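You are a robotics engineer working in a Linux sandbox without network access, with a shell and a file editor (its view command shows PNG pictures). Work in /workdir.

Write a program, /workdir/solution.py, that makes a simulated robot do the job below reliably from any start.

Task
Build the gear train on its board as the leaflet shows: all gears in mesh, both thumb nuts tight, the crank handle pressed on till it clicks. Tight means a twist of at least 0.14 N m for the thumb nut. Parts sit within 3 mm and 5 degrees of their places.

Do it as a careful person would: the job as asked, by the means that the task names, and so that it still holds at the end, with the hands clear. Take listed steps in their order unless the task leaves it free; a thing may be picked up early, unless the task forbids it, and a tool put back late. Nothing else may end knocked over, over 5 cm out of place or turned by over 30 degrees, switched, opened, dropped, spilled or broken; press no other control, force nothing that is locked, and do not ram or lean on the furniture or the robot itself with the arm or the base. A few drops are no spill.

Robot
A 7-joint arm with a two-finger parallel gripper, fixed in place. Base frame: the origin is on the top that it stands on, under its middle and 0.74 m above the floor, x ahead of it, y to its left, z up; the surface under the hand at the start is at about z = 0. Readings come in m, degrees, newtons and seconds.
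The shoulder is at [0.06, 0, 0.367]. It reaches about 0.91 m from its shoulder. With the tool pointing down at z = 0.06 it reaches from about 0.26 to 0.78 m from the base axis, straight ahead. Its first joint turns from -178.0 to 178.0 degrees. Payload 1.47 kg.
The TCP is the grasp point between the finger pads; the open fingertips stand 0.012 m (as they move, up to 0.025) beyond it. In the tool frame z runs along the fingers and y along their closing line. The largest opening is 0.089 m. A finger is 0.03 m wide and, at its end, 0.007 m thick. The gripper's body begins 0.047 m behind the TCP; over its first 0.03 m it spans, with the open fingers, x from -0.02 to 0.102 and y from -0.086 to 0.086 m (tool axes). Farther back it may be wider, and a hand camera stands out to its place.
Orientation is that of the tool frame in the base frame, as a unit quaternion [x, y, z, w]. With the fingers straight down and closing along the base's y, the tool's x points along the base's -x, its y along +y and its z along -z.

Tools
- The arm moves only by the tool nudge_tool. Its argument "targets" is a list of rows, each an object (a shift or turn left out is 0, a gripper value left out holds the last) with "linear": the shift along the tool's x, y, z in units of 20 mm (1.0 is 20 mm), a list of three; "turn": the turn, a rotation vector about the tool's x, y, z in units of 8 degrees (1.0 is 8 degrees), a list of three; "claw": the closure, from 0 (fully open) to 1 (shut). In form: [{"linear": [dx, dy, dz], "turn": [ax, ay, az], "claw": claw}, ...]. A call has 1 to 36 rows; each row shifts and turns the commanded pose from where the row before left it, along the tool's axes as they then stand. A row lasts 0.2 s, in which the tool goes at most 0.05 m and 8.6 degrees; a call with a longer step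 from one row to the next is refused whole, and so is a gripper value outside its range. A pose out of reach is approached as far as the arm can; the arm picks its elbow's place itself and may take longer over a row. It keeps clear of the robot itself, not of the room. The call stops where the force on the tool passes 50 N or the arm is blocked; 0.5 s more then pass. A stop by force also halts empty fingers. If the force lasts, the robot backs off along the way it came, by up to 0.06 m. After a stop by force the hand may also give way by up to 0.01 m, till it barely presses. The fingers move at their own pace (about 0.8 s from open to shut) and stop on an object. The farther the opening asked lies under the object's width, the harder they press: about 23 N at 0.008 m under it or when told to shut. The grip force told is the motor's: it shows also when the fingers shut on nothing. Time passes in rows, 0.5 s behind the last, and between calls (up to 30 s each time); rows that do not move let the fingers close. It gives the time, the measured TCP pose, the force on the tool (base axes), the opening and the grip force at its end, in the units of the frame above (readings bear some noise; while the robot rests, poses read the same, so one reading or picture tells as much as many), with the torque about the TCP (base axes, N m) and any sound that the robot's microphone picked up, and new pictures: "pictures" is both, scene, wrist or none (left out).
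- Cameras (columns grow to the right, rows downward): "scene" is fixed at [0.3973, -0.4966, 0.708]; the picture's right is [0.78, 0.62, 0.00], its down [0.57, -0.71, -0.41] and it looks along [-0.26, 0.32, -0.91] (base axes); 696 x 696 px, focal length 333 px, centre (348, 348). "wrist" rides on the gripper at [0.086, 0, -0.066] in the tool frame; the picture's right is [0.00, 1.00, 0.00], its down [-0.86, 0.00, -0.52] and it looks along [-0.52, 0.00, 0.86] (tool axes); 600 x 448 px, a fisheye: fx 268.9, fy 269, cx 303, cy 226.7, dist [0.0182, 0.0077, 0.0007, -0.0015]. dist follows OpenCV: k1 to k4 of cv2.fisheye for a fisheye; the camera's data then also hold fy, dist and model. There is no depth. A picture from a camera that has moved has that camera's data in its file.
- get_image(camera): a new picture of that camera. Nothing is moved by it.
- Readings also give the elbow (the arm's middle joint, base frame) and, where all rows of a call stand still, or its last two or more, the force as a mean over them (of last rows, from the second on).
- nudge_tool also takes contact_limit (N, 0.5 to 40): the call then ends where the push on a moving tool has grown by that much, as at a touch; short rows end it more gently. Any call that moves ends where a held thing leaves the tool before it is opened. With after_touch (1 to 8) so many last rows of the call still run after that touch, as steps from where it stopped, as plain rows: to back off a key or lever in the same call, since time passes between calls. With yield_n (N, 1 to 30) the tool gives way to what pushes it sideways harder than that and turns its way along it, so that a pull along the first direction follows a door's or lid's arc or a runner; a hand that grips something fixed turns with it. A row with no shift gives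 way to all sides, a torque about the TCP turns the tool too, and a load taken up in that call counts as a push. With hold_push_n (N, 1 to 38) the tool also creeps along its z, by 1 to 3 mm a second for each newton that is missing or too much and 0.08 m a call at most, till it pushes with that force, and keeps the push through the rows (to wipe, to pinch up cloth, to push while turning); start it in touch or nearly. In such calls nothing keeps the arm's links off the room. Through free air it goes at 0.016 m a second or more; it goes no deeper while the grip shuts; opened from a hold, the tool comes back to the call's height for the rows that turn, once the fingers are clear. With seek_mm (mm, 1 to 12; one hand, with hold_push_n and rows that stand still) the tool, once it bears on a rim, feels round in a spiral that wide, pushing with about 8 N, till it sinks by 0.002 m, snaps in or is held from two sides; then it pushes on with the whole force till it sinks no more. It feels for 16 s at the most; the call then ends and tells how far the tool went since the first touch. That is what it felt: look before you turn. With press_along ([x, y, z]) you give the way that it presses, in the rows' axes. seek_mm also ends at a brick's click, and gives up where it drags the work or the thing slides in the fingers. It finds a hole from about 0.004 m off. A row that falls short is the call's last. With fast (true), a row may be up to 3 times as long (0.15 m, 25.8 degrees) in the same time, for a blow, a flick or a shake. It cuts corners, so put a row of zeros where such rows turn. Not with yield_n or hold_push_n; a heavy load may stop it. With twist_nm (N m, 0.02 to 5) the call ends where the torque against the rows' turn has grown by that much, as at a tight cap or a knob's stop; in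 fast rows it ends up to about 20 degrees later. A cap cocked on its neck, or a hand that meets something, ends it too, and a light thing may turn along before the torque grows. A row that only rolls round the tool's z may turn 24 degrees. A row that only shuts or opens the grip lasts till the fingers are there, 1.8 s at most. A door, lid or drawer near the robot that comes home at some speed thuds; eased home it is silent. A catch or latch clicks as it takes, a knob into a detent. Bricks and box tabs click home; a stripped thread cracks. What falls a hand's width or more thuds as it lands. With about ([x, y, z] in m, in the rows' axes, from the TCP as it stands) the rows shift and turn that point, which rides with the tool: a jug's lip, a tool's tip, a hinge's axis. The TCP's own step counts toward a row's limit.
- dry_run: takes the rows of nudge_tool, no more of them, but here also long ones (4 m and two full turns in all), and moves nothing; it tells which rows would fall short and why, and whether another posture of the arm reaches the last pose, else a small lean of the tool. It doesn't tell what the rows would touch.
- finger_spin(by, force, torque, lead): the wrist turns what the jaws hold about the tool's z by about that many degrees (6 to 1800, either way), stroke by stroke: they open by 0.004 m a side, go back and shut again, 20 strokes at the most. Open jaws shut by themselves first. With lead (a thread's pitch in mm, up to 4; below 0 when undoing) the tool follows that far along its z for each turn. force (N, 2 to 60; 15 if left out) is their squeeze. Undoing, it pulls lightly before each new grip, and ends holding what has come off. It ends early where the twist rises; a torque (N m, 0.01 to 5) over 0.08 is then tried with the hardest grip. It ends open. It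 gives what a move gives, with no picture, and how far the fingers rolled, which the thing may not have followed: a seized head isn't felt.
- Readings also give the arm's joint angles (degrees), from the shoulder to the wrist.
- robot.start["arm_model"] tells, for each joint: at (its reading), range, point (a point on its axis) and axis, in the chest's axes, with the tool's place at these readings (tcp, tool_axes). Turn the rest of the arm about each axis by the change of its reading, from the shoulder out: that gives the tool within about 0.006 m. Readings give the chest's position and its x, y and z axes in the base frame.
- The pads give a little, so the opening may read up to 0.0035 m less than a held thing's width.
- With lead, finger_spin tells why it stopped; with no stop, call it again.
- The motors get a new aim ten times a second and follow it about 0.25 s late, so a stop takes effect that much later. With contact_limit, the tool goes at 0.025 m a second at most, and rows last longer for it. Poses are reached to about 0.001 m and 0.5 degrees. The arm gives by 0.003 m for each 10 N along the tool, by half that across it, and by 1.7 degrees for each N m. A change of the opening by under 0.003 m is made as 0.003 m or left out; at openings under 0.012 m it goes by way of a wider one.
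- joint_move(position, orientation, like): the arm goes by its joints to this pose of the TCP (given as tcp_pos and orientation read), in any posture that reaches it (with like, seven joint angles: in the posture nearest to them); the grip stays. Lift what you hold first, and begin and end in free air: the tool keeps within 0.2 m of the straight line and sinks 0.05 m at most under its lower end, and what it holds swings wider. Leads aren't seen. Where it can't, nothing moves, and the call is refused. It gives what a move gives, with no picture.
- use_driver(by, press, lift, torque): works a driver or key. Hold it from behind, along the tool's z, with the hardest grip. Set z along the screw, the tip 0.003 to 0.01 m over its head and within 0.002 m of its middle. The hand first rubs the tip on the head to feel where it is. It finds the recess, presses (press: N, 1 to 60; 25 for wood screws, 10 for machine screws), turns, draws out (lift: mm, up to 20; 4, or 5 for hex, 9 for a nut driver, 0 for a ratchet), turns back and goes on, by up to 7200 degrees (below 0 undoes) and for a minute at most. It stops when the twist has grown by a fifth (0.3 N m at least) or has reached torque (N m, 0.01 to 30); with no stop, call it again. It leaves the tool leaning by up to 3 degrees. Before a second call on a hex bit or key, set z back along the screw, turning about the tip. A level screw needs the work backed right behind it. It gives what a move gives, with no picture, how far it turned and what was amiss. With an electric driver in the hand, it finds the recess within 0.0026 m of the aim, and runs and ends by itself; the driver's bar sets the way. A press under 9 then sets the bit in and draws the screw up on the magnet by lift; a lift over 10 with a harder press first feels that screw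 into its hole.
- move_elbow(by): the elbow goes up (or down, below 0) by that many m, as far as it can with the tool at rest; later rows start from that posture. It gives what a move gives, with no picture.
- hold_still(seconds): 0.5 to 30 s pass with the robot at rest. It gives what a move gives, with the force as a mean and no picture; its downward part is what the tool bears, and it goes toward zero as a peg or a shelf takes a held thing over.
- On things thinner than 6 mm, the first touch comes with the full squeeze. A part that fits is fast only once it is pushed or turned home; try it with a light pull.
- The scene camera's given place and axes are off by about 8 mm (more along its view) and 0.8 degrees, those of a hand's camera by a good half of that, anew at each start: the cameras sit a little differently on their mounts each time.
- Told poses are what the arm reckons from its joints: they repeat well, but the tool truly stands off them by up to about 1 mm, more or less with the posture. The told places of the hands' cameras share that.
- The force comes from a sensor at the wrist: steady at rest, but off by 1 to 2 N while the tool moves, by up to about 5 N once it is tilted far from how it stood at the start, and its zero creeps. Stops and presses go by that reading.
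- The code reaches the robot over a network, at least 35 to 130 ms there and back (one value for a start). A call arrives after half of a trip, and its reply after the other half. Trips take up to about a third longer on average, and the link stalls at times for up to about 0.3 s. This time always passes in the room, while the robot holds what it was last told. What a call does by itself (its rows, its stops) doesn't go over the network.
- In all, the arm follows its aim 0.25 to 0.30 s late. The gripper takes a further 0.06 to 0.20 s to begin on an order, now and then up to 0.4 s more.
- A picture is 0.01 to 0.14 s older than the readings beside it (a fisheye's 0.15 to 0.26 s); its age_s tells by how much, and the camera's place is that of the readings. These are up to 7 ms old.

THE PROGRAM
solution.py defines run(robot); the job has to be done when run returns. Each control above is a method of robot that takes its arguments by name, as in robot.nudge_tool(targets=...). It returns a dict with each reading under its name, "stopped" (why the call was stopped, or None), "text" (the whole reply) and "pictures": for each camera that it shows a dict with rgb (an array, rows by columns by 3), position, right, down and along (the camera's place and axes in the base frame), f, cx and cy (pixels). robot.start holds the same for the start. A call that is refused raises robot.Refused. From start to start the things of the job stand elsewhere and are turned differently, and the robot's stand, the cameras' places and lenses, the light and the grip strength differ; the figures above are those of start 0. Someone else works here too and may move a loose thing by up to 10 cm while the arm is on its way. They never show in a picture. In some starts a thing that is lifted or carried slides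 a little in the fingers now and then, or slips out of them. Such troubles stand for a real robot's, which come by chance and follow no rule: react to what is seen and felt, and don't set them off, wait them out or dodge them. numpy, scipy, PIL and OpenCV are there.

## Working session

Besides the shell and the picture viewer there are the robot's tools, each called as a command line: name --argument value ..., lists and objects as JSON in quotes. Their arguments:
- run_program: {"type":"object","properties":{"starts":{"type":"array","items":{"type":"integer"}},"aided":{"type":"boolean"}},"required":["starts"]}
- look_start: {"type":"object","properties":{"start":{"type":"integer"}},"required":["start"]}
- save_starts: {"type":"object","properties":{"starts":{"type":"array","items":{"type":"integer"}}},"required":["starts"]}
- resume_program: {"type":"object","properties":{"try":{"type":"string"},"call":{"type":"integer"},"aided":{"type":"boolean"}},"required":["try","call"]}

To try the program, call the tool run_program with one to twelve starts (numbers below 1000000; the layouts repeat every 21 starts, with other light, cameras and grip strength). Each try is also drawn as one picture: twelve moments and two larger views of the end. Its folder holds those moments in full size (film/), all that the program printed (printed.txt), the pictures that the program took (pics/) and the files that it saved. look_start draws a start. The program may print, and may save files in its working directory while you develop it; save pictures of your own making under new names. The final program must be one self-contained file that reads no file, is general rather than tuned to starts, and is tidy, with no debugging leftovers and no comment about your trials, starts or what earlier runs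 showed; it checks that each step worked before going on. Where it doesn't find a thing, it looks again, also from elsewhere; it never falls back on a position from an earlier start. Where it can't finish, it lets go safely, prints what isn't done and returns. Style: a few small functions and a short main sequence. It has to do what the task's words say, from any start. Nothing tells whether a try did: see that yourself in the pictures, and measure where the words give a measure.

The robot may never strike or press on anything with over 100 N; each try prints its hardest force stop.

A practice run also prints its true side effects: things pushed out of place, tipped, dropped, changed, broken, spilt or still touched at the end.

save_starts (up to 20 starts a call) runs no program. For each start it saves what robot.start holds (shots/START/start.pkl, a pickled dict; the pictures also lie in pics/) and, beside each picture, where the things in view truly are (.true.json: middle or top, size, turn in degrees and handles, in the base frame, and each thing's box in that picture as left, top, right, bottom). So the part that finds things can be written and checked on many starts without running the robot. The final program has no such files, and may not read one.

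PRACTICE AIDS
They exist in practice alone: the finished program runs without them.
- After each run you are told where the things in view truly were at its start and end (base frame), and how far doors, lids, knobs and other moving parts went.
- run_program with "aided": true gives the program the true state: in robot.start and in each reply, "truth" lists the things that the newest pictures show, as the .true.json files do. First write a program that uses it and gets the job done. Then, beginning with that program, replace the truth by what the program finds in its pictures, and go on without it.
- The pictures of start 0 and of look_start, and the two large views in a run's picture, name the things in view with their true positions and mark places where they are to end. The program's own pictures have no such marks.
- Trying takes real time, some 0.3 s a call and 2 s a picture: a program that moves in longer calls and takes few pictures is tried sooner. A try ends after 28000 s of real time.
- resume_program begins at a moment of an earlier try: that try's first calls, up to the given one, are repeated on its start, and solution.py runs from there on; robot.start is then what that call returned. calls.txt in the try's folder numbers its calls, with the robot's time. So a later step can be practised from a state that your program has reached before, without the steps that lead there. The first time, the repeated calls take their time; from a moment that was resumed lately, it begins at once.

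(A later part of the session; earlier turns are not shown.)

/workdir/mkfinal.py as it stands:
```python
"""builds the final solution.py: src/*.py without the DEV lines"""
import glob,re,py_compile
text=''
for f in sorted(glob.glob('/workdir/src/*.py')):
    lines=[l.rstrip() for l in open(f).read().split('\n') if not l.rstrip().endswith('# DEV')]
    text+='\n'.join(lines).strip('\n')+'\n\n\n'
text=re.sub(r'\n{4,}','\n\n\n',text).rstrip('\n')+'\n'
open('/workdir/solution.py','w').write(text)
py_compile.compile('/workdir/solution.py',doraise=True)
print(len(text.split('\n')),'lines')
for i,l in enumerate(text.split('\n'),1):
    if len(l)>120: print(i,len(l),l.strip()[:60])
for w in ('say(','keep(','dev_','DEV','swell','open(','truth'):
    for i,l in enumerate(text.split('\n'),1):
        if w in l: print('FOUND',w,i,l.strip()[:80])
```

run_program --starts '[186,189,173,174,180,182,183,184,185,178]'

```text
start 186: the program ran to its end; ended at 1574 s after 833 calls; force stops 0; side effects: none; picture: runs/052_start186/film.png
truly, at the start (base frame, m): drive pinion middle [0.573, -0.055, 0.029], turned 100.0 degrees; double gear middle [0.085, 0.4, 0.011], turned -19.0 degrees; double gear middle [0.19, 0.142, 0.011], turned -9.0 degrees; double gear middle [0.27, 0.272, 0.011], turned 118.0 degrees; output gear middle [0.469, 0.045, 0.012], turned -27.0 degrees; short spacer middle [0.712, -0.252, 0.006], turned 4.0 degrees; short spacer middle [0.422, -0.261, 0.006], turned -59.0 degrees; medium spacer middle [0.592, -0.194, 0.012], turned 179.0 degrees; medium spacer middle [0.352, -0.305, 0.012], turned 98.0 degrees; long spacer middle [0.615, -0.263, 0.017], turned -176.0 degrees; bridge bar middle [0.318, -0.078, 0.005], turned -35.0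 degrees; hand crank middle [0.732, -0.185, 0.011], turned -90.0 degrees; output pointer middle [0.762, -0.334, 0.005], turned -81.0 degrees; thumb nut middle [0.64, -0.317, 0.007], turned -179.0 degrees; thumb nut middle [0.656, -0.425, 0.007], turned 172.0 degrees; crank handle middle [0.371, -0.158, 0.009], turned -120.0 degrees
truly, at the end (base frame, m): drive pinion middle [0.322, 0.046, 0.05], turned 134.0 degrees; double gear middle [0.359, 0.009, 0.032], turned -123.0 degrees; double gear middle [0.396, -0.028, 0.043], turned -68.0 degrees; double gear middle [0.433, -0.065, 0.055], turned 30.0 degrees; output gear middle [0.471, -0.103, 0.067], turned -106.0 degrees; medium spacer middle [0.359, 0.009, 0.055], turned 177.0 degrees; bridge bar middle [0.396, -0.028, 0.071], turned -45.0 degrees; hand crank middle [0.313, 0.055, 0.079], turned 134.0 degrees; output pointer middle [0.479, -0.111, 0.073], turned -46.0 degrees; thumb nut middle [0.359, 0.009, 0.084], turned -158.0 degrees; thumb nut middle [0.433, -0.066, 0.084], turned -159.0 degrees; crank handle middle [0.301, 0.067, 0.09], turned -81.0 degrees; gear train leaflet middle [0.601, 0.173, 0.133], turned -48.0 degrees
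built 15 | Setback: the red gear is not in the fingers | Setback: the handle is not in the fingers

start 189: the program ran to its end; ended at 1333 s after 709 calls; force stops 0; side effects: none; picture: runs/052_start189/film.png
truly, at the start (base frame, m): drive pinion middle [0.41, 0.07, 0.029], turned -125.0 degrees; double gear middle [0.378, 0.309, 0.011], turned -39.0 degrees; double gear middle [0.175, 0.114, 0.011], turned -62.0 degrees; double gear middle [0.212, 0.346, 0.011], turned -172.0 degrees; output gear middle [0.334, 0.17, 0.012], turned 109.0 degrees; short spacer middle [0.331, -0.346, 0.006], turned -13.0 degrees; short spacer middle [0.418, -0.234, 0.006], turned 90.0 degrees; medium spacer middle [0.326, -0.411, 0.012], turned -156.0 degrees; medium spacer middle [0.36, -0.562, 0.012], turned 124.0 degrees; long spacer middle [0.39, -0.516, 0.017], turned -134.0 degrees; bridge bar middle [0.397, -0.105, 0.005], turned -54.0 degrees; hand crank middle [0.161, -0.638, 0.011], turned -139.0 degrees; output pointer middle [0.408, -0.452, 0.005], turned 87.0 degrees; thumb nut middle [0.191, -0.358, 0.007], turned -17.0 degrees; thumb nut middle [0.344, -0.466, 0.007], turned 66.0 degrees; crank handle middle [0.374, -0.374, 0.009], turned -126.0 degrees
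truly, at the end (base frame, m): drive pinion middle [0.26, -0.044, 0.05], turned -150.0 degrees; double gear middle [0.26, -0.097, 0.032], turned -169.0 degrees; double gear middle [0.26, -0.15, 0.043], turned -172.0 degrees; double gear middle [0.26, -0.202, 0.055], turned 44.0 degrees; output gear middle [0.26, -0.255, 0.067], turned 31.0 degrees; medium spacer middle [0.26, -0.097, 0.055], turned 178.0 degrees; bridge bar middle [0.26, -0.15, 0.071], turned -90.0 degrees; hand crank middle [0.26, -0.032, 0.079], turned 90.0 degrees; output pointer middle [0.26, -0.267, 0.073], turned -90.0 degrees; thumb nut middle [0.26, -0.097, 0.084], turned 38.0 degrees; thumb nut middle [0.26, -0.203, 0.084], turned 96.0 degrees; crank handle middle [0.26, -0.015, 0.09], turned 31.0 degrees; gear train leaflet middle [0.572, -0.147, 0.133], turned -89.0 degrees
built 15 |

start 173: the program ran to its end; ended at 1309 s after 718 calls; force stops 0; side effects: none; picture: runs/052_start173/film.png
truly, at the start (base frame, m): drive pinion middle [0.364, -0.352, 0.029], turned -10.0 degrees; double gear middle [0.395, 0.059, 0.011], turned -169.0 degrees; double gear middle [0.381, -0.124, 0.011], turned -8.0 degrees; double gear middle [0.27, 0.157, 0.011], turned -30.0 degrees; output gear middle [0.381, -0.241, 0.012], turned -168.0 degrees; short spacer middle [0.303, -0.758, 0.006], turned -14.0 degrees; short spacer middle [0.322, -0.58, 0.006], turned 120.0 degrees; medium spacer middle [0.251, -0.761, 0.012], turned 90.0 degrees; medium spacer middle [0.342, -0.69, 0.012], turned -17.0 degrees; long spacer middle [0.424, -0.32, 0.017], turned -64.0 degrees; bridge bar middle [0.153, -0.312, 0.005], turned 75.0 degrees; hand crank middle [0.351, -0.477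, 0.011], turned 86.0 degrees; output pointer middle [0.395, -0.585, 0.005], turned -28.0 degrees; thumb nut middle [0.301, -0.529, 0.007], turned 128.0 degrees; thumb nut middle [0.267, -0.655, 0.007], turned 170.0 degrees; crank handle middle [0.176, -0.558, 0.009], turned -107.0 degrees
truly, at the end (base frame, m): drive pinion middle [0.26, -0.195, 0.05], turned 31.0 degrees; double gear middle [0.26, -0.247, 0.032], turned 132.0 degrees; double gear middle [0.26, -0.3, 0.043], turned -53.0 degrees; double gear middle [0.26, -0.352, 0.055], turned -135.0 degrees; output gear middle [0.26, -0.405, 0.067], turned 151.0 degrees; medium spacer middle [0.26, -0.247, 0.055], turned 119.0 degrees; bridge bar middle [0.26, -0.3, 0.071], turned 90.0 degrees; hand crank middle [0.26, -0.182, 0.079], turned 91.0 degrees; output pointer middle [0.261, -0.417, 0.073], turned -89.0 degrees; thumb nut middle [0.26, -0.247, 0.084], turned 157.0 degrees; thumb nut middle [0.26, -0.353, 0.084], turned 157.0 degrees; crank handle middle [0.259, -0.165, 0.09], turned -88.0 degrees; gear train leaflet middle [0.578, -0.308, 0.133], turned -90.0 degrees
built 15 | Setback: the blue gear is no longer where it was

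start 174: the program ran to its end; ended at 1401 s after 766 calls; force stops 0; side effects: none; picture: runs/052_start174/film.png
truly, at the start (base frame, m): drive pinion middle [0.373, 0.119, 0.029], turned -161.0 degrees; double gear middle [0.464, 0.278, 0.011], turned 116.0 degrees; double gear middle [0.17, 0.12, 0.011], turned -37.0 degrees; double gear middle [0.205, 0.289, 0.011], turned -55.0 degrees; output gear middle [0.406, 0.012, 0.012], turned 172.0 degrees; short spacer middle [0.383, -0.462, 0.006], turned 128.0 degrees; short spacer middle [0.39, -0.358, 0.006], turned -112.0 degrees; medium spacer middle [0.166, -0.103, 0.012], turned -110.0 degrees; medium spacer middle [0.139, -0.169, 0.012], turned -147.0 degrees; long spacer middle [0.364, -0.212, 0.017], turned -153.0 degrees; bridge bar middle [0.4, -0.289, 0.005], turned 24.0 degrees; hand crank middle [0.418, -0.098, 0.011], turned 164.0 degrees; output pointer middle [0.436, -0.182, 0.005], turned -97.0 degrees; thumb nut middle [0.395, -0.532, 0.007], turned -39.0 degrees; thumb nut middle [0.211, -0.444, 0.007], turned 113.0 degrees; crank handle middle [0.285, -0.383, 0.009], turned -68.0 degrees
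truly, at the end (base frame, m): drive pinion middle [0.26, -0.045, 0.05], turned 150.0 degrees; double gear middle [0.26, -0.097, 0.032], turned 11.0 degrees; double gear middle [0.26, -0.15, 0.043], turned -53.0 degrees; double gear middle [0.26, -0.203, 0.055], turned 166.0 degrees; output gear middle [0.26, -0.255, 0.067], turned 150.0 degrees; medium spacer middle [0.26, -0.097, 0.055], turned -131.0 degrees; bridge bar middle [0.26, -0.15, 0.071], turned -90.0 degrees; hand crank middle [0.26, -0.032, 0.079], turned 90.0 degrees; output pointer middle [0.26, -0.267, 0.073], turned -90.0 degrees; thumb nut middle [0.26, -0.203, 0.084], turned -22.0 degrees; thumb nut middle [0.26, -0.097, 0.084], turned 158.0 degrees; crank handle middle [0.26, -0.015, 0.09], turned -74.0 degrees; gear train leaflet middle [0.579, -0.15, 0.133], turned -90.0 degrees
built 15 |

start 180: the program ran to its end; ended at 1416 s after 769 calls; force stops 0; side effects: none; picture: runs/052_start180/film.png
truly, at the start (base frame, m): drive pinion middle [0.111, -0.311, 0.029], turned 13.0 degrees; double gear middle [0.391, 0.303, 0.011], turned 151.0 degrees; double gear middle [0.183, 0.062, 0.011], turned -45.0 degrees; double gear middle [0.25, 0.265, 0.011], turned -116.0 degrees; output gear middle [0.404, 0.078, 0.012], turned 102.0 degrees; short spacer middle [0.212, -0.573, 0.006], turned -2.0 degrees; short spacer middle [0.272, -0.453, 0.006], turned 41.0 degrees; medium spacer middle [0.429, -0.673, 0.012], turned -31.0 degrees; medium spacer middle [0.159, -0.303, 0.012], turned -172.0 degrees; long spacer middle [0.559, -0.418, 0.017], turned -120.0 degrees; bridge bar middle [0.393, -0.111, 0.005], turned -10.0 degrees; hand crank middle [0.337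, -0.524, 0.011], turned -57.0 degrees; output pointer middle [0.338, -0.716, 0.005], turned 16.0 degrees; thumb nut middle [0.199, -0.466, 0.007], turned 51.0 degrees; thumb nut middle [0.031, -0.507, 0.007], turned 158.0 degrees; crank handle middle [0.52, -0.473, 0.009], turned -99.0 degrees
truly, at the end (base frame, m): drive pinion middle [0.26, -0.094, 0.05], turned 90.0 degrees; double gear middle [0.26, -0.147, 0.032], turned 73.0 degrees; double gear middle [0.26, -0.2, 0.043], turned -113.0 degrees; double gear middle [0.26, -0.252, 0.055], turned 105.0 degrees; output gear middle [0.26, -0.305, 0.067], turned 30.0 degrees; medium spacer middle [0.26, -0.147, 0.055], turned -62.0 degrees; bridge bar middle [0.26, -0.2, 0.071], turned -90.0 degrees; hand crank middle [0.26, -0.082, 0.079], turned 90.0 degrees; output pointer middle [0.26, -0.317, 0.073], turned -89.0 degrees; thumb nut middle [0.26, -0.147, 0.084], turned 99.0 degrees; thumb nut middle [0.26, -0.253, 0.084], turned -141.0 degrees; crank handle middle [0.26, -0.065, 0.09], turned -12.0 degrees; gear train leaflet middle [0.575, -0.167, 0.133], turned -91.0 degrees
built 15 | Setback: the blue gear is no longer where it was

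start 182: the program ran to its end; ended at 1447 s after 776 calls; force stops 0; side effects: none; picture: runs/052_start182/film.png
truly, at the start (base frame, m): drive pinion middle [0.42, -0.05, 0.029], turned 40.0 degrees; double gear middle [0.435, 0.291, 0.011], turned -68.0 degrees; double gear middle [0.169, 0.131, 0.011], turned -7.0 degrees; double gear middle [0.218, 0.3, 0.011], turned 17.0 degrees; output gear middle [0.393, 0.101, 0.012], turned 170.0 degrees; short spacer middle [0.127, -0.554, 0.006], turned 150.0 degrees; short spacer middle [0.229, -0.384, 0.006], turned 89.0 degrees; medium spacer middle [0.419, -0.159, 0.012], turned -33.0 degrees; medium spacer middle [0.364, -0.395, 0.012], turned 77.0 degrees; long spacer middle [0.098, -0.46, 0.017], turned 34.0 degrees; bridge bar middle [0.408, -0.267, 0.005], turned 48.0 degrees; hand crank middle [0.08, -0.137, 0.011], turned -178.0 degrees; output pointer middle [0.461, -0.417, 0.005], turned 19.0 degrees; thumb nut middle [0.424, -0.514, 0.007], turned -60.0 degrees; thumb nut middle [0.274, -0.684, 0.007], turned -166.0 degrees; crank handle middle [0.262, -0.43, 0.009], turned -62.0 degrees
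truly, at the end (base frame, m): drive pinion middle [0.26, -0.044, 0.05], turned 30.0 degrees; double gear middle [0.26, -0.097, 0.032], turned -169.0 degrees; double gear middle [0.26, -0.15, 0.043], turned -113.0 degrees; double gear middle [0.26, -0.202, 0.055], turned -74.0 degrees; output gear middle [0.26, -0.255, 0.067], turned 150.0 degrees; medium spacer middle [0.26, -0.097, 0.055], turned 138.0 degrees; bridge bar middle [0.26, -0.15, 0.071], turned -90.0 degrees; hand crank middle [0.26, -0.032, 0.079], turned 90.0 degrees; output pointer middle [0.26, -0.267, 0.073], turned -90.0 degrees; thumb nut middle [0.26, -0.097, 0.084], turned -23.0 degrees; thumb nut middle [0.26, -0.203, 0.084], turned -143.0 degrees; crank handle middle [0.26, -0.015, 0.09], turned 1.0 degrees; gear train leaflet middle [0.579, -0.15, 0.133], turned -90.0 degrees
built 15 |

start 183: the program ran to its end; ended at 1388 s after 748 calls; force stops 0; side effects: none; picture: runs/052_start183/film.png
truly, at the start (base frame, m): drive pinion middle [0.489, 0.214, 0.029], turned 179.0 degrees; double gear middle [0.34, 0.334, 0.011], turned 50.0 degrees; double gear middle [0.262, 0.187, 0.011], turned -29.0 degrees; double gear middle [0.142, 0.332, 0.011], turned -23.0 degrees; output gear middle [0.399, -0.054, 0.012], turned 71.0 degrees; short spacer middle [0.546, -0.373, 0.006], turned 169.0 degrees; short spacer middle [0.278, -0.46, 0.006], turned 145.0 degrees; medium spacer middle [0.424, -0.134, 0.012], turned 99.0 degrees; medium spacer middle [0.181, -0.309, 0.012], turned 9.0 degrees; long spacer middle [0.317, -0.489, 0.017], turned 178.0 degrees; bridge bar middle [0.375, -0.339, 0.005], turned 96.0 degrees; hand crank middle [0.083, -0.159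, 0.011], turned -75.0 degrees; output pointer middle [0.204, -0.414, 0.005], turned 158.0 degrees; thumb nut middle [0.243, -0.319, 0.007], turned 149.0 degrees; thumb nut middle [0.475, -0.365, 0.007], turned -70.0 degrees; crank handle middle [0.358, -0.172, 0.009], turned 159.0 degrees
truly, at the end (base frame, m): drive pinion middle [0.26, 0.006, 0.05], turned 151.0 degrees; double gear middle [0.26, -0.047, 0.032], turned -48.0 degrees; double gear middle [0.26, -0.1, 0.043], turned -173.0 degrees; double gear middle [0.26, -0.152, 0.055], turned -135.0 degrees; output gear middle [0.26, -0.205, 0.067], turned 30.0 degrees; medium spacer middle [0.26, -0.047, 0.055], turned 159.0 degrees; bridge bar middle [0.26, -0.1, 0.071], turned 90.0 degrees; hand crank middle [0.26, 0.018, 0.079], turned 91.0 degrees; output pointer middle [0.261, -0.217, 0.073], turned -90.0 degrees; thumb nut middle [0.26, -0.047, 0.084], turned -142.0 degrees; thumb nut middle [0.26, -0.153, 0.084], turned -22.0 degrees; crank handle middle [0.259, 0.035, 0.09], turned -136.0 degrees; gear train leaflet middle [0.579, -0.1, 0.133], turned -90.0 degrees
built 15 | Setback: the pinion is no longer where it was

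start 184: the program ran to its end; ended at 1312 s after 697 calls; force stops 0; side effects: none; picture: runs/052_start184/film.png
truly, at the start (base frame, m): drive pinion middle [0.345, -0.371, 0.029], turned -53.0 degrees; double gear middle [0.465, 0.29, 0.011], turned -71.0 degrees; double gear middle [0.311, 0.182, 0.011], turned 160.0 degrees; double gear middle [0.275, 0.308, 0.011], turned -68.0 degrees; output gear middle [0.387, 0.019, 0.012], turned 28.0 degrees; short spacer middle [0.382, -0.501, 0.006], turned -27.0 degrees; short spacer middle [0.201, -0.564, 0.006], turned -103.0 degrees; medium spacer middle [0.328, -0.456, 0.012], turned -107.0 degrees; medium spacer middle [0.26, -0.601, 0.012], turned -25.0 degrees; long spacer middle [0.273, -0.437, 0.017], turned 139.0 degrees; bridge bar middle [0.396, -0.168, 0.005], turned 39.0 degrees; hand crank middle [0.257, -0.377, 0.011], turned 92.0 degrees; output pointer middle [0.203, -0.507, 0.005], turned 71.0 degrees; thumb nut middle [0.15, -0.193, 0.007], turned 180.0 degrees; thumb nut middle [0.529, -0.426, 0.007], turned 103.0 degrees; crank handle middle [0.153, -0.447, 0.009], turned -130.0 degrees
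truly, at the end (base frame, m): drive pinion middle [0.26, -0.045, 0.05], turned -30.0 degrees; double gear middle [0.26, -0.097, 0.032], turned -168.0 degrees; double gear middle [0.26, -0.15, 0.043], turned 68.0 degrees; double gear middle [0.26, -0.202, 0.055], turned 165.0 degrees; output gear middle [0.26, -0.255, 0.067], turned -31.0 degrees; medium spacer middle [0.26, -0.097, 0.055], turned -9.0 degrees; bridge bar middle [0.26, -0.15, 0.071], turned -90.0 degrees; hand crank middle [0.26, -0.032, 0.079], turned 90.0 degrees; output pointer middle [0.26, -0.267, 0.073], turned -90.0 degrees; thumb nut middle [0.26, -0.097, 0.084], turned -142.0 degrees; thumb nut middle [0.26, -0.203, 0.084], turned 99.0 degrees; crank handle middle [0.26, -0.015, 0.09], turned 148.0 degrees; gear train leaflet middle [0.579, -0.149, 0.133], turned -90.0 degrees
built 15 |

start 185: the program ran to its end; ended at 1440 s after 776 calls; force stops 0; side effects: none; picture: runs/052_start185/film.png
truly, at the start (base frame, m): drive pinion middle [0.386, -0.12, 0.029], turned -164.0 degrees; double gear middle [0.387, 0.335, 0.011], turned -19.0 degrees; double gear middle [0.118, -0.168, 0.011], turned -84.0 degrees; double gear middle [0.187, 0.192, 0.011], turned 159.0 degrees; output gear middle [0.382, 0.108, 0.012], turned 35.0 degrees; short spacer middle [0.341, -0.524, 0.006], turned 54.0 degrees; short spacer middle [0.174, -0.382, 0.006], turned -97.0 degrees; medium spacer middle [0.301, -0.37, 0.012], turned 13.0 degrees; medium spacer middle [0.462, -0.564, 0.012], turned 31.0 degrees; long spacer middle [0.347, -0.409, 0.017], turned 2.0 degrees; bridge bar middle [0.4, -0.312, 0.005], turned 150.0 degrees; hand crank middle [0.394, -0.208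, 0.011], turned 3.0 degrees; output pointer middle [0.344, -0.652, 0.005], turned 157.0 degrees; thumb nut middle [0.291, -0.532, 0.007], turned 47.0 degrees; thumb nut middle [0.293, -0.458, 0.007], turned -9.0 degrees; crank handle middle [0.11, -0.347, 0.009], turned 137.0 degrees
truly, at the end (base frame, m): drive pinion middle [0.26, -0.044, 0.05], turned 151.0 degrees; double gear middle [0.26, -0.097, 0.032], turned -108.0 degrees; double gear middle [0.26, -0.15, 0.043], turned -53.0 degrees; double gear middle [0.26, -0.202, 0.055], turned 45.0 degrees; output gear middle [0.26, -0.255, 0.067], turned -30.0 degrees; medium spacer middle [0.26, -0.097, 0.055], turned 93.0 degrees; bridge bar middle [0.26, -0.15, 0.071], turned 90.0 degrees; hand crank middle [0.26, -0.032, 0.079], turned 91.0 degrees; output pointer middle [0.26, -0.267, 0.073], turned -90.0 degrees; thumb nut middle [0.26, -0.203, 0.084], turned 97.0 degrees; thumb nut middle [0.26, -0.097, 0.084], turned 38.0 degrees; crank handle middle [0.259, -0.015, 0.09], turned -176.0 degrees; gear train leaflet middle [0.58, -0.134, 0.133], turned -90.0 degrees
built 15 | Setback: the pinion is no longer where it was | Setback: the way is barred | Setback: the pointer is not in the fingers

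start 178: the program ran to its end; ended at 1349 s after 716 calls; force stops 0; side effects: none; picture: runs/052_start178/film.png
truly, at the start (base frame, m): drive pinion middle [0.366, -0.171, 0.029], turned -129.0 degrees; double gear middle [0.382, 0.124, 0.011], turned 103.0 degrees; double gear middle [0.19, -0.001, 0.011], turned -34.0 degrees; double gear middle [0.182, 0.205, 0.011], turned -99.0 degrees; output gear middle [0.343, -0.004, 0.012], turned 73.0 degrees; short spacer middle [0.389, -0.267, 0.006], turned 24.0 degrees; short spacer middle [0.329, -0.459, 0.006], turned 11.0 degrees; medium spacer middle [0.318, -0.221, 0.012], turned -178.0 degrees; medium spacer middle [0.106, -0.34, 0.012], turned -64.0 degrees; long spacer middle [0.069, -0.423, 0.017], turned -125.0 degrees; bridge bar middle [0.074, -0.231, 0.005], turned 64.0 degrees; hand crank middle [0.144, -0.6, 0.011], turned -68.0 degrees; output pointer middle [0.31, -0.577, 0.005], turned -129.0 degrees; thumb nut middle [0.314, -0.349, 0.007], turned 131.0 degrees; thumb nut middle [0.354, -0.697, 0.007], turned -8.0 degrees; crank handle middle [0.292, -0.423, 0.009], turned 85.0 degrees
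truly, at the end (base frame, m): drive pinion middle [0.21, -0.145, 0.05], turned -149.0 degrees; double gear middle [0.21, -0.197, 0.032], turned 11.0 degrees; double gear middle [0.21, -0.25, 0.043], turned -113.0 degrees; double gear middle [0.21, -0.303, 0.055], turned 166.0 degrees; output gear middle [0.21, -0.356, 0.067], turned -30.0 degrees; bridge bar middle [0.21, -0.25, 0.071], turned 90.0 degrees; hand crank middle [0.21, -0.132, 0.079], turned 91.0 degrees; output pointer middle [0.21, -0.368, 0.073], turned -90.0 degrees; thumb nut middle [0.21, -0.197, 0.084], turned 96.0 degrees; thumb nut middle [0.21, -0.303, 0.084], turned -22.0 degrees; crank handle middle [0.21, -0.115, 0.09], turned -58.0 degrees; gear train leaflet middle [0.524, -0.275, 0.133], turned -90.0 degrees
built 15 |
```

```bash
cd /workdir; grep -c "pick stopped\|BUMP" runs/052_*/log.txt; grep -B5 -A2 "barred" runs/052_start185/log.txt | grep -v "\->" | cut -c1-330; echo; grep -B12 "pointer is not in the fingers" runs/052_start185/log.txt runs/049_start164/log.txt -h | grep -v "\->" | cut -c1-330; grep -h "stops so far" runs/052_*/log.txt | sed 's/.*| //' | cut -c1-150 | sort | uniq -c | sort -rn | head
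```

```text
runs/052_start173/log.txt:0
runs/052_start174/log.txt:0
runs/052_start178/log.txt:0
runs/052_start180/log.txt:0
runs/052_start182/log.txt:0
runs/052_start183/log.txt:0
runs/052_start184/log.txt:0
runs/052_start185/log.txt:0
runs/052_start186/log.txt:0
runs/052_start189/log.txt:0
  located green gear 0 score 0.78 share 0.63 [186.76 192.13  11.03] -21.115160183006154
    grasp cost 11 (5, -33, 33.3)
    elbow [ 26.  10.  21. 171. -22.   5.  45.] [ 26.  10.  21. 171. -22.   5.  45.] [ 0.22 -0.68  0.12]
    gripped t 440.1 p [186.7 192.5  37.7] e [ 0.81 -0.48 -0.2 ] [-0.  -0.3  0.2] F [-0.4, 0.9, 1.1] T [-0.11, -0.07, 0.01] w 33.6 27.9 q [38, 16, 8, 169, -27, 1, 49] | mean force: [-0.42, 0.82, 0.76]
Setback: the way is barred
    t 443.0 p [187.5 194.8  60.7] e [ 0. -0.  0.] [0. 0. 0.] F [-0.7, 0.7, -0.5] T [-0.12, -0.09, 0.01] w 33.6 27.5 q [20, 8, 29, 171, -18, 6, 42] | stops so far: 1 / stopped in row 2: the arm was blocked (arm near the robot's body); the commanded pose is now the measured one
    elbow [ 32.  24.  27. 141. -28.  25.  24.] [ 45.  22.  15. 142. -15.  23.  14.] [-0.2  -0.08 -0.12]

    board 0.65 [-0.58  0.25  0.36]
  inspected crank with handle share 0.52 [ 0.06 -0.03  1.08] yaw 178.7 
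STEP pointer 4 0 t 1320.0
    board 0.54 [ 0.43 -0.19 -0.35]
  inspected output gear share 0.73 [-0.05  0.01  0.02] yaw -0.2 
  located pointer 0 score 0.75 share 0.77 [ 343.52 -652.28    4.78] 157.08359182684842
    grasp cost 18 (5, -137, 25)
    elbow [-54.  79. -32.  45.  40.  61. 122.] [-54.  78. -30.  45.  39.  60. 122.] [ 0.08 -0.7  -0.46]
    gripped t 1344.3 p [ 354.7 -657.4   27. ] e [-0.94 -0.41 -0.31] [ 0.1 -0.1  0.1] F [-0.2, -0.1, 0.5] T [0.01, -0.01, 0.0] w 24.4 27.9 q [-55, 80, -30, 43, 39, 60, 123] | mean force: [-0.19, 0.01, 0.34] / stops so far: 1
Setback: the pointer is not in the fingers
--
    board 0.6 [-0.88  0.29  0.35]
  inspected crank with handle share 0.51 [ 0.04 -0.03  0.83] yaw 179.2 
STEP pointer 4 0 t 1254.5
    board 0.55 [ 0.27 -0.2  -0.38]
  inspected output gear share 0.73 [-0.14  0.04  0.22] yaw -0.0 
  located pointer 0 score 0.74 share 0.74 [ 344.52 -652.05    4.78] 157.20485453868443
    grasp cost 17 (5, -137, 25)
    elbow [-53.  79. -33.  45.  42.  61. 122.] [-65.  74.  -2.  48.   7.  55. 133.] [-1.55  1.11 -0.61]
    gripped t 1277.6 p [ 355.5 -656.6   27.8] e [-0.42  0.39  0.15] [0.2 0.3 0.1] F [-0.1, 0.2, 0.1] T [-0.02, -0.01, -0.01] w 24.5 27.0 q [-66, 76, -3, 46, 7, 54, 133] | mean force: [-0.14, 0.28, 0.05]
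Setback: the pointer is not in the fingers
     27 stops so far: 1
      3 stops so far: 1 / stopped in row 5: the force on the tool changed by as much as was asked; the commanded pose now lies on the row's line, as far along
      2 stops so far: 1 / stopped in row 8: the force on the tool changed by as much as was asked; the commanded pose now lies on the row's line, as far along
      2 mean force: [-0.81, 1.16, 4.3] / the tool went since the first touch: [-0.001, 0.0007, -0.009] / stops so far: 1 / stopped in row 3: it sank and bears
      2 heard: snap / stops so far: 1 / stopped in row 27: the force on the tool changed by as much as was asked; the commanded pose now lies on the row's lin
      1 stops so far: 1 / stopped in row 9: the force on the tool changed by as much as was asked; the commanded pose now lies on the row's line, as far along
      1 stops so far: 1 / stopped in row 8: the held thing left the tool; the commanded pose is now the measured one
      1 stops so far: 1 / stopped in row 5: the torque grew by the amount asked; the commanded pose is now the measured one
      1 stops so far: 1 / stopped in row 4: the torque grew by the amount asked; the commanded pose is now the measured one
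      1 stops so far: 1 / stopped in row 2: the arm was blocked (arm near the robot's body); the commanded pose is now the measured one
```

```bash
cd /workdir && for r in 052_start185 049_start164; do grep -A16 "pointer is not in the fingers" runs/$r/log.txt | grep -v "\->" | cut -c1-300; echo; done; grep -h -A1 "is not in the fingers" runs/04[0149]_*/log.txt runs/052_*/log.txt | grep -v "^--" | paste - - | sed 's/ e \[.*| / /' | cut -c1-200
```

```text
Setback: the pointer is not in the fingers
    t 1348.2 p [ 314.4 -487.4   61.8] e [0. 0. 0.] [ 0. -0.  0.] F [0.1, 0.3, 0.7] T [-0.04, 0.02, -0.02] w 0.0 22.3 q [-39, 43, -25, 107, 35, 36, 71] | stops so far: 1 / stopped in row 8: the held thing left the tool; the commanded pose is now the measured one
STEP pointer 4 1 t 1351.8
    elbow [-43.  29. -26. 110.  25.  46.  80.] [-57.  27. -10. 110.  14.  44.  87.] [ 0.07 -0.5   0.24]
    board 0.77 [ 1.53 -0.45 -0.25]
    board 0.53 [ 0.9  -0.64 -0.07]
    board 0.78 [ 1.32 -0.47  0.3 ]
  searched pointer share 0.53 [ 322.91 -548.34    7.34] tilt 16 
    level [0.76 0.74 0.64 0.39] free 0.72
    board 0.59 [ 0.39 -0.48 -0.34]
  inspected output gear share 0.71 [-0.16  0.05 -0.12] yaw -0.2 
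  located pointer 0 score 0.73 share 0.81 [ 321.54 -551.06    4.79] -170.88652016414767
    grasp cost 10 (0, -107, 25)
    elbow [-45.  55. -23.  88.  29.  43.  91.] [-49.  54. -18.  88.  22.  41.  94.] [ 0.32 -0.85 -0.11]
    gripped t 1403.2 p [ 333.9 -549.    26.7] e [ 0.38 -0.89 -0.57] [-0.   0.2 -0.2] F [-0.3, 0.5, 0.7] T [-0.04, -0.03, -0.01] w 24.8 27.8 q [-48, 56, -18, 88, 22, 40, 94] | mean force: [-0.35, 0.5, 0.6] / stops so far: 1

Setback: the pointer is not in the fingers
    t 1280.5 p [ 330.3 -547.2   62.9] e [0. 0. 0.] [ 0. -0. -0.] F [-0.4, -0.1, 0.1] T [0.02, -0.04, -0.02] w 0.0 19.9 q [-67, 48, 3, 94, 1, 37, 108] | stopped in row 6: the held thing left the tool; the commanded pose is now the measured one
STEP pointer 4 1 t 1284.2
    elbow [-94.  44.  41.  93. -40.  57. -74.] [-83.  39.  26.  94. -27.  53. -81.] [-0.55 -0.12  0.2 ]
    board 0.88 [ 1.8  -0.01 -0.37]
    board 0.64 [ 1.17  0.05 -0.51]
    board 0.9 [ 1.43 -0.09 -0.27]
  searched pointer share 0.53 [ 338.71 -604.7     4.89] tilt 7 
    level [0.78 0.65 0.64 0.44] free 0.77
    board 0.53 [ 0.15 -0.36 -0.19]
  inspected output gear share 0.74 [-0.25  0.05 -0.32] yaw 0.1 
  located pointer 0 score 0.76 share 0.75 [ 336.48 -606.93    4.78] 175.67421836545
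    grasp cost 11 (0, -120, 25)
    elbow [-51.  66. -23.  66.  26.  53. 107.] [-56.  65. -13.  66.  16.  51. 112.] [-0.01 -0.74  0.68]
    gripped t 1334.4 p [ 348.3 -608.2   26. ] e [ 0.01 -1.04  0.61] [0.1 0.2 0.1] F [0.1, 0.0, 0.1] T [0.0, 0.02, 0.0] w 24.5 27.1 q [-56, 67, -13, 64, 16, 51, 113] | mean force: [0.01, 0.06, 0.09]

Setback: the output gear is not in the fingers	    t 465.8 p [389.5 -18.7 106.5] stopped in row 4: the held thing left the tool; the commanded pose is now the measured one
Setback: the handle is not in the fingers	    t 1282.1 p [401.5 -94.3  71. ] 
Setback: the output gear is not in the fingers	    t 453.9 p [ 465.4 -167.3  127.5] heard: thud / stopped in row 8: the held thing left the tool; the commanded pose is now the measured one
Setback: the pointer is not in the fingers	    t 1321.2 p [ 154.6 -545.9  116.1] heard: thud / stopped in row 10: the held thing left the tool; the commanded pose is now the measured one
Setback: the bridge bar is not in the fingers	    t 584.0 p [ 85.4 295.2 108.7] stopped in row 15: the held thing left the tool; the commanded pose is now the measured one
Setback: the blue gear is not in the fingers	    t 356.4 p [379.6 106.3 124.1] stopped in row 9: the held thing left the tool; the commanded pose is now the measured one
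Setback: the red gear is not in the fingers	    t 397.6 p [259.5 100.3  86.2] stopped in row 6: the held thing left the tool; the commanded pose is now the measured one
Setback: the red gear is not in the fingers	    t 452.9 p [290.1  43.4  87.8] stopped in row 8: the held thing left the tool; the commanded pose is now the measured one
Setback: the handle is not in the fingers	    t 1431.7 p [ 710.  -207.6   70.4] stopped in row 12: the held thing left the tool; the commanded pose is now the measured one
Setback: the pointer is not in the fingers	    t 1280.5 p [ 330.3 -547.2   62.9] stopped in row 6: the held thing left the tool; the commanded pose is now the measured one
Setback: the pointer is not in the fingers	    t 1348.2 p [ 314.4 -487.4   61.8] stops so far: 1 / stopped in row 8: the held thing left the tool; the commanded pose is now the measured one
Setback: the red gear is not in the fingers	    t 353.0 p [281.4  79.  128.6] stopped in row 7: the held thing left the tool; the commanded pose is now the measured one
Setback: the handle is not in the fingers	    t 1297.5 p [ 653.6 -228.6   70.4] stopped in row 10: the held thing left the tool; the commanded pose is now the measured one
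```

```bash
cd /workdir && python mkfinal.py | head -1 && diff final_046.py solution.py; cp solution.py final_053.py; rm -rf src_ctx10 && cp -r src src_ctx10; md5sum solution.py
```

```text
1699 lines
213c213
<               ((-15.5, half, tip - 42), (15.5, half + 13, tip - 17)),
---
>               ((-15.5, half, tip - 42), (15.5, half + 15.5, tip - 7.5)),
78fe199fa5ab160d6265ee02d94cb045  solution.py
```

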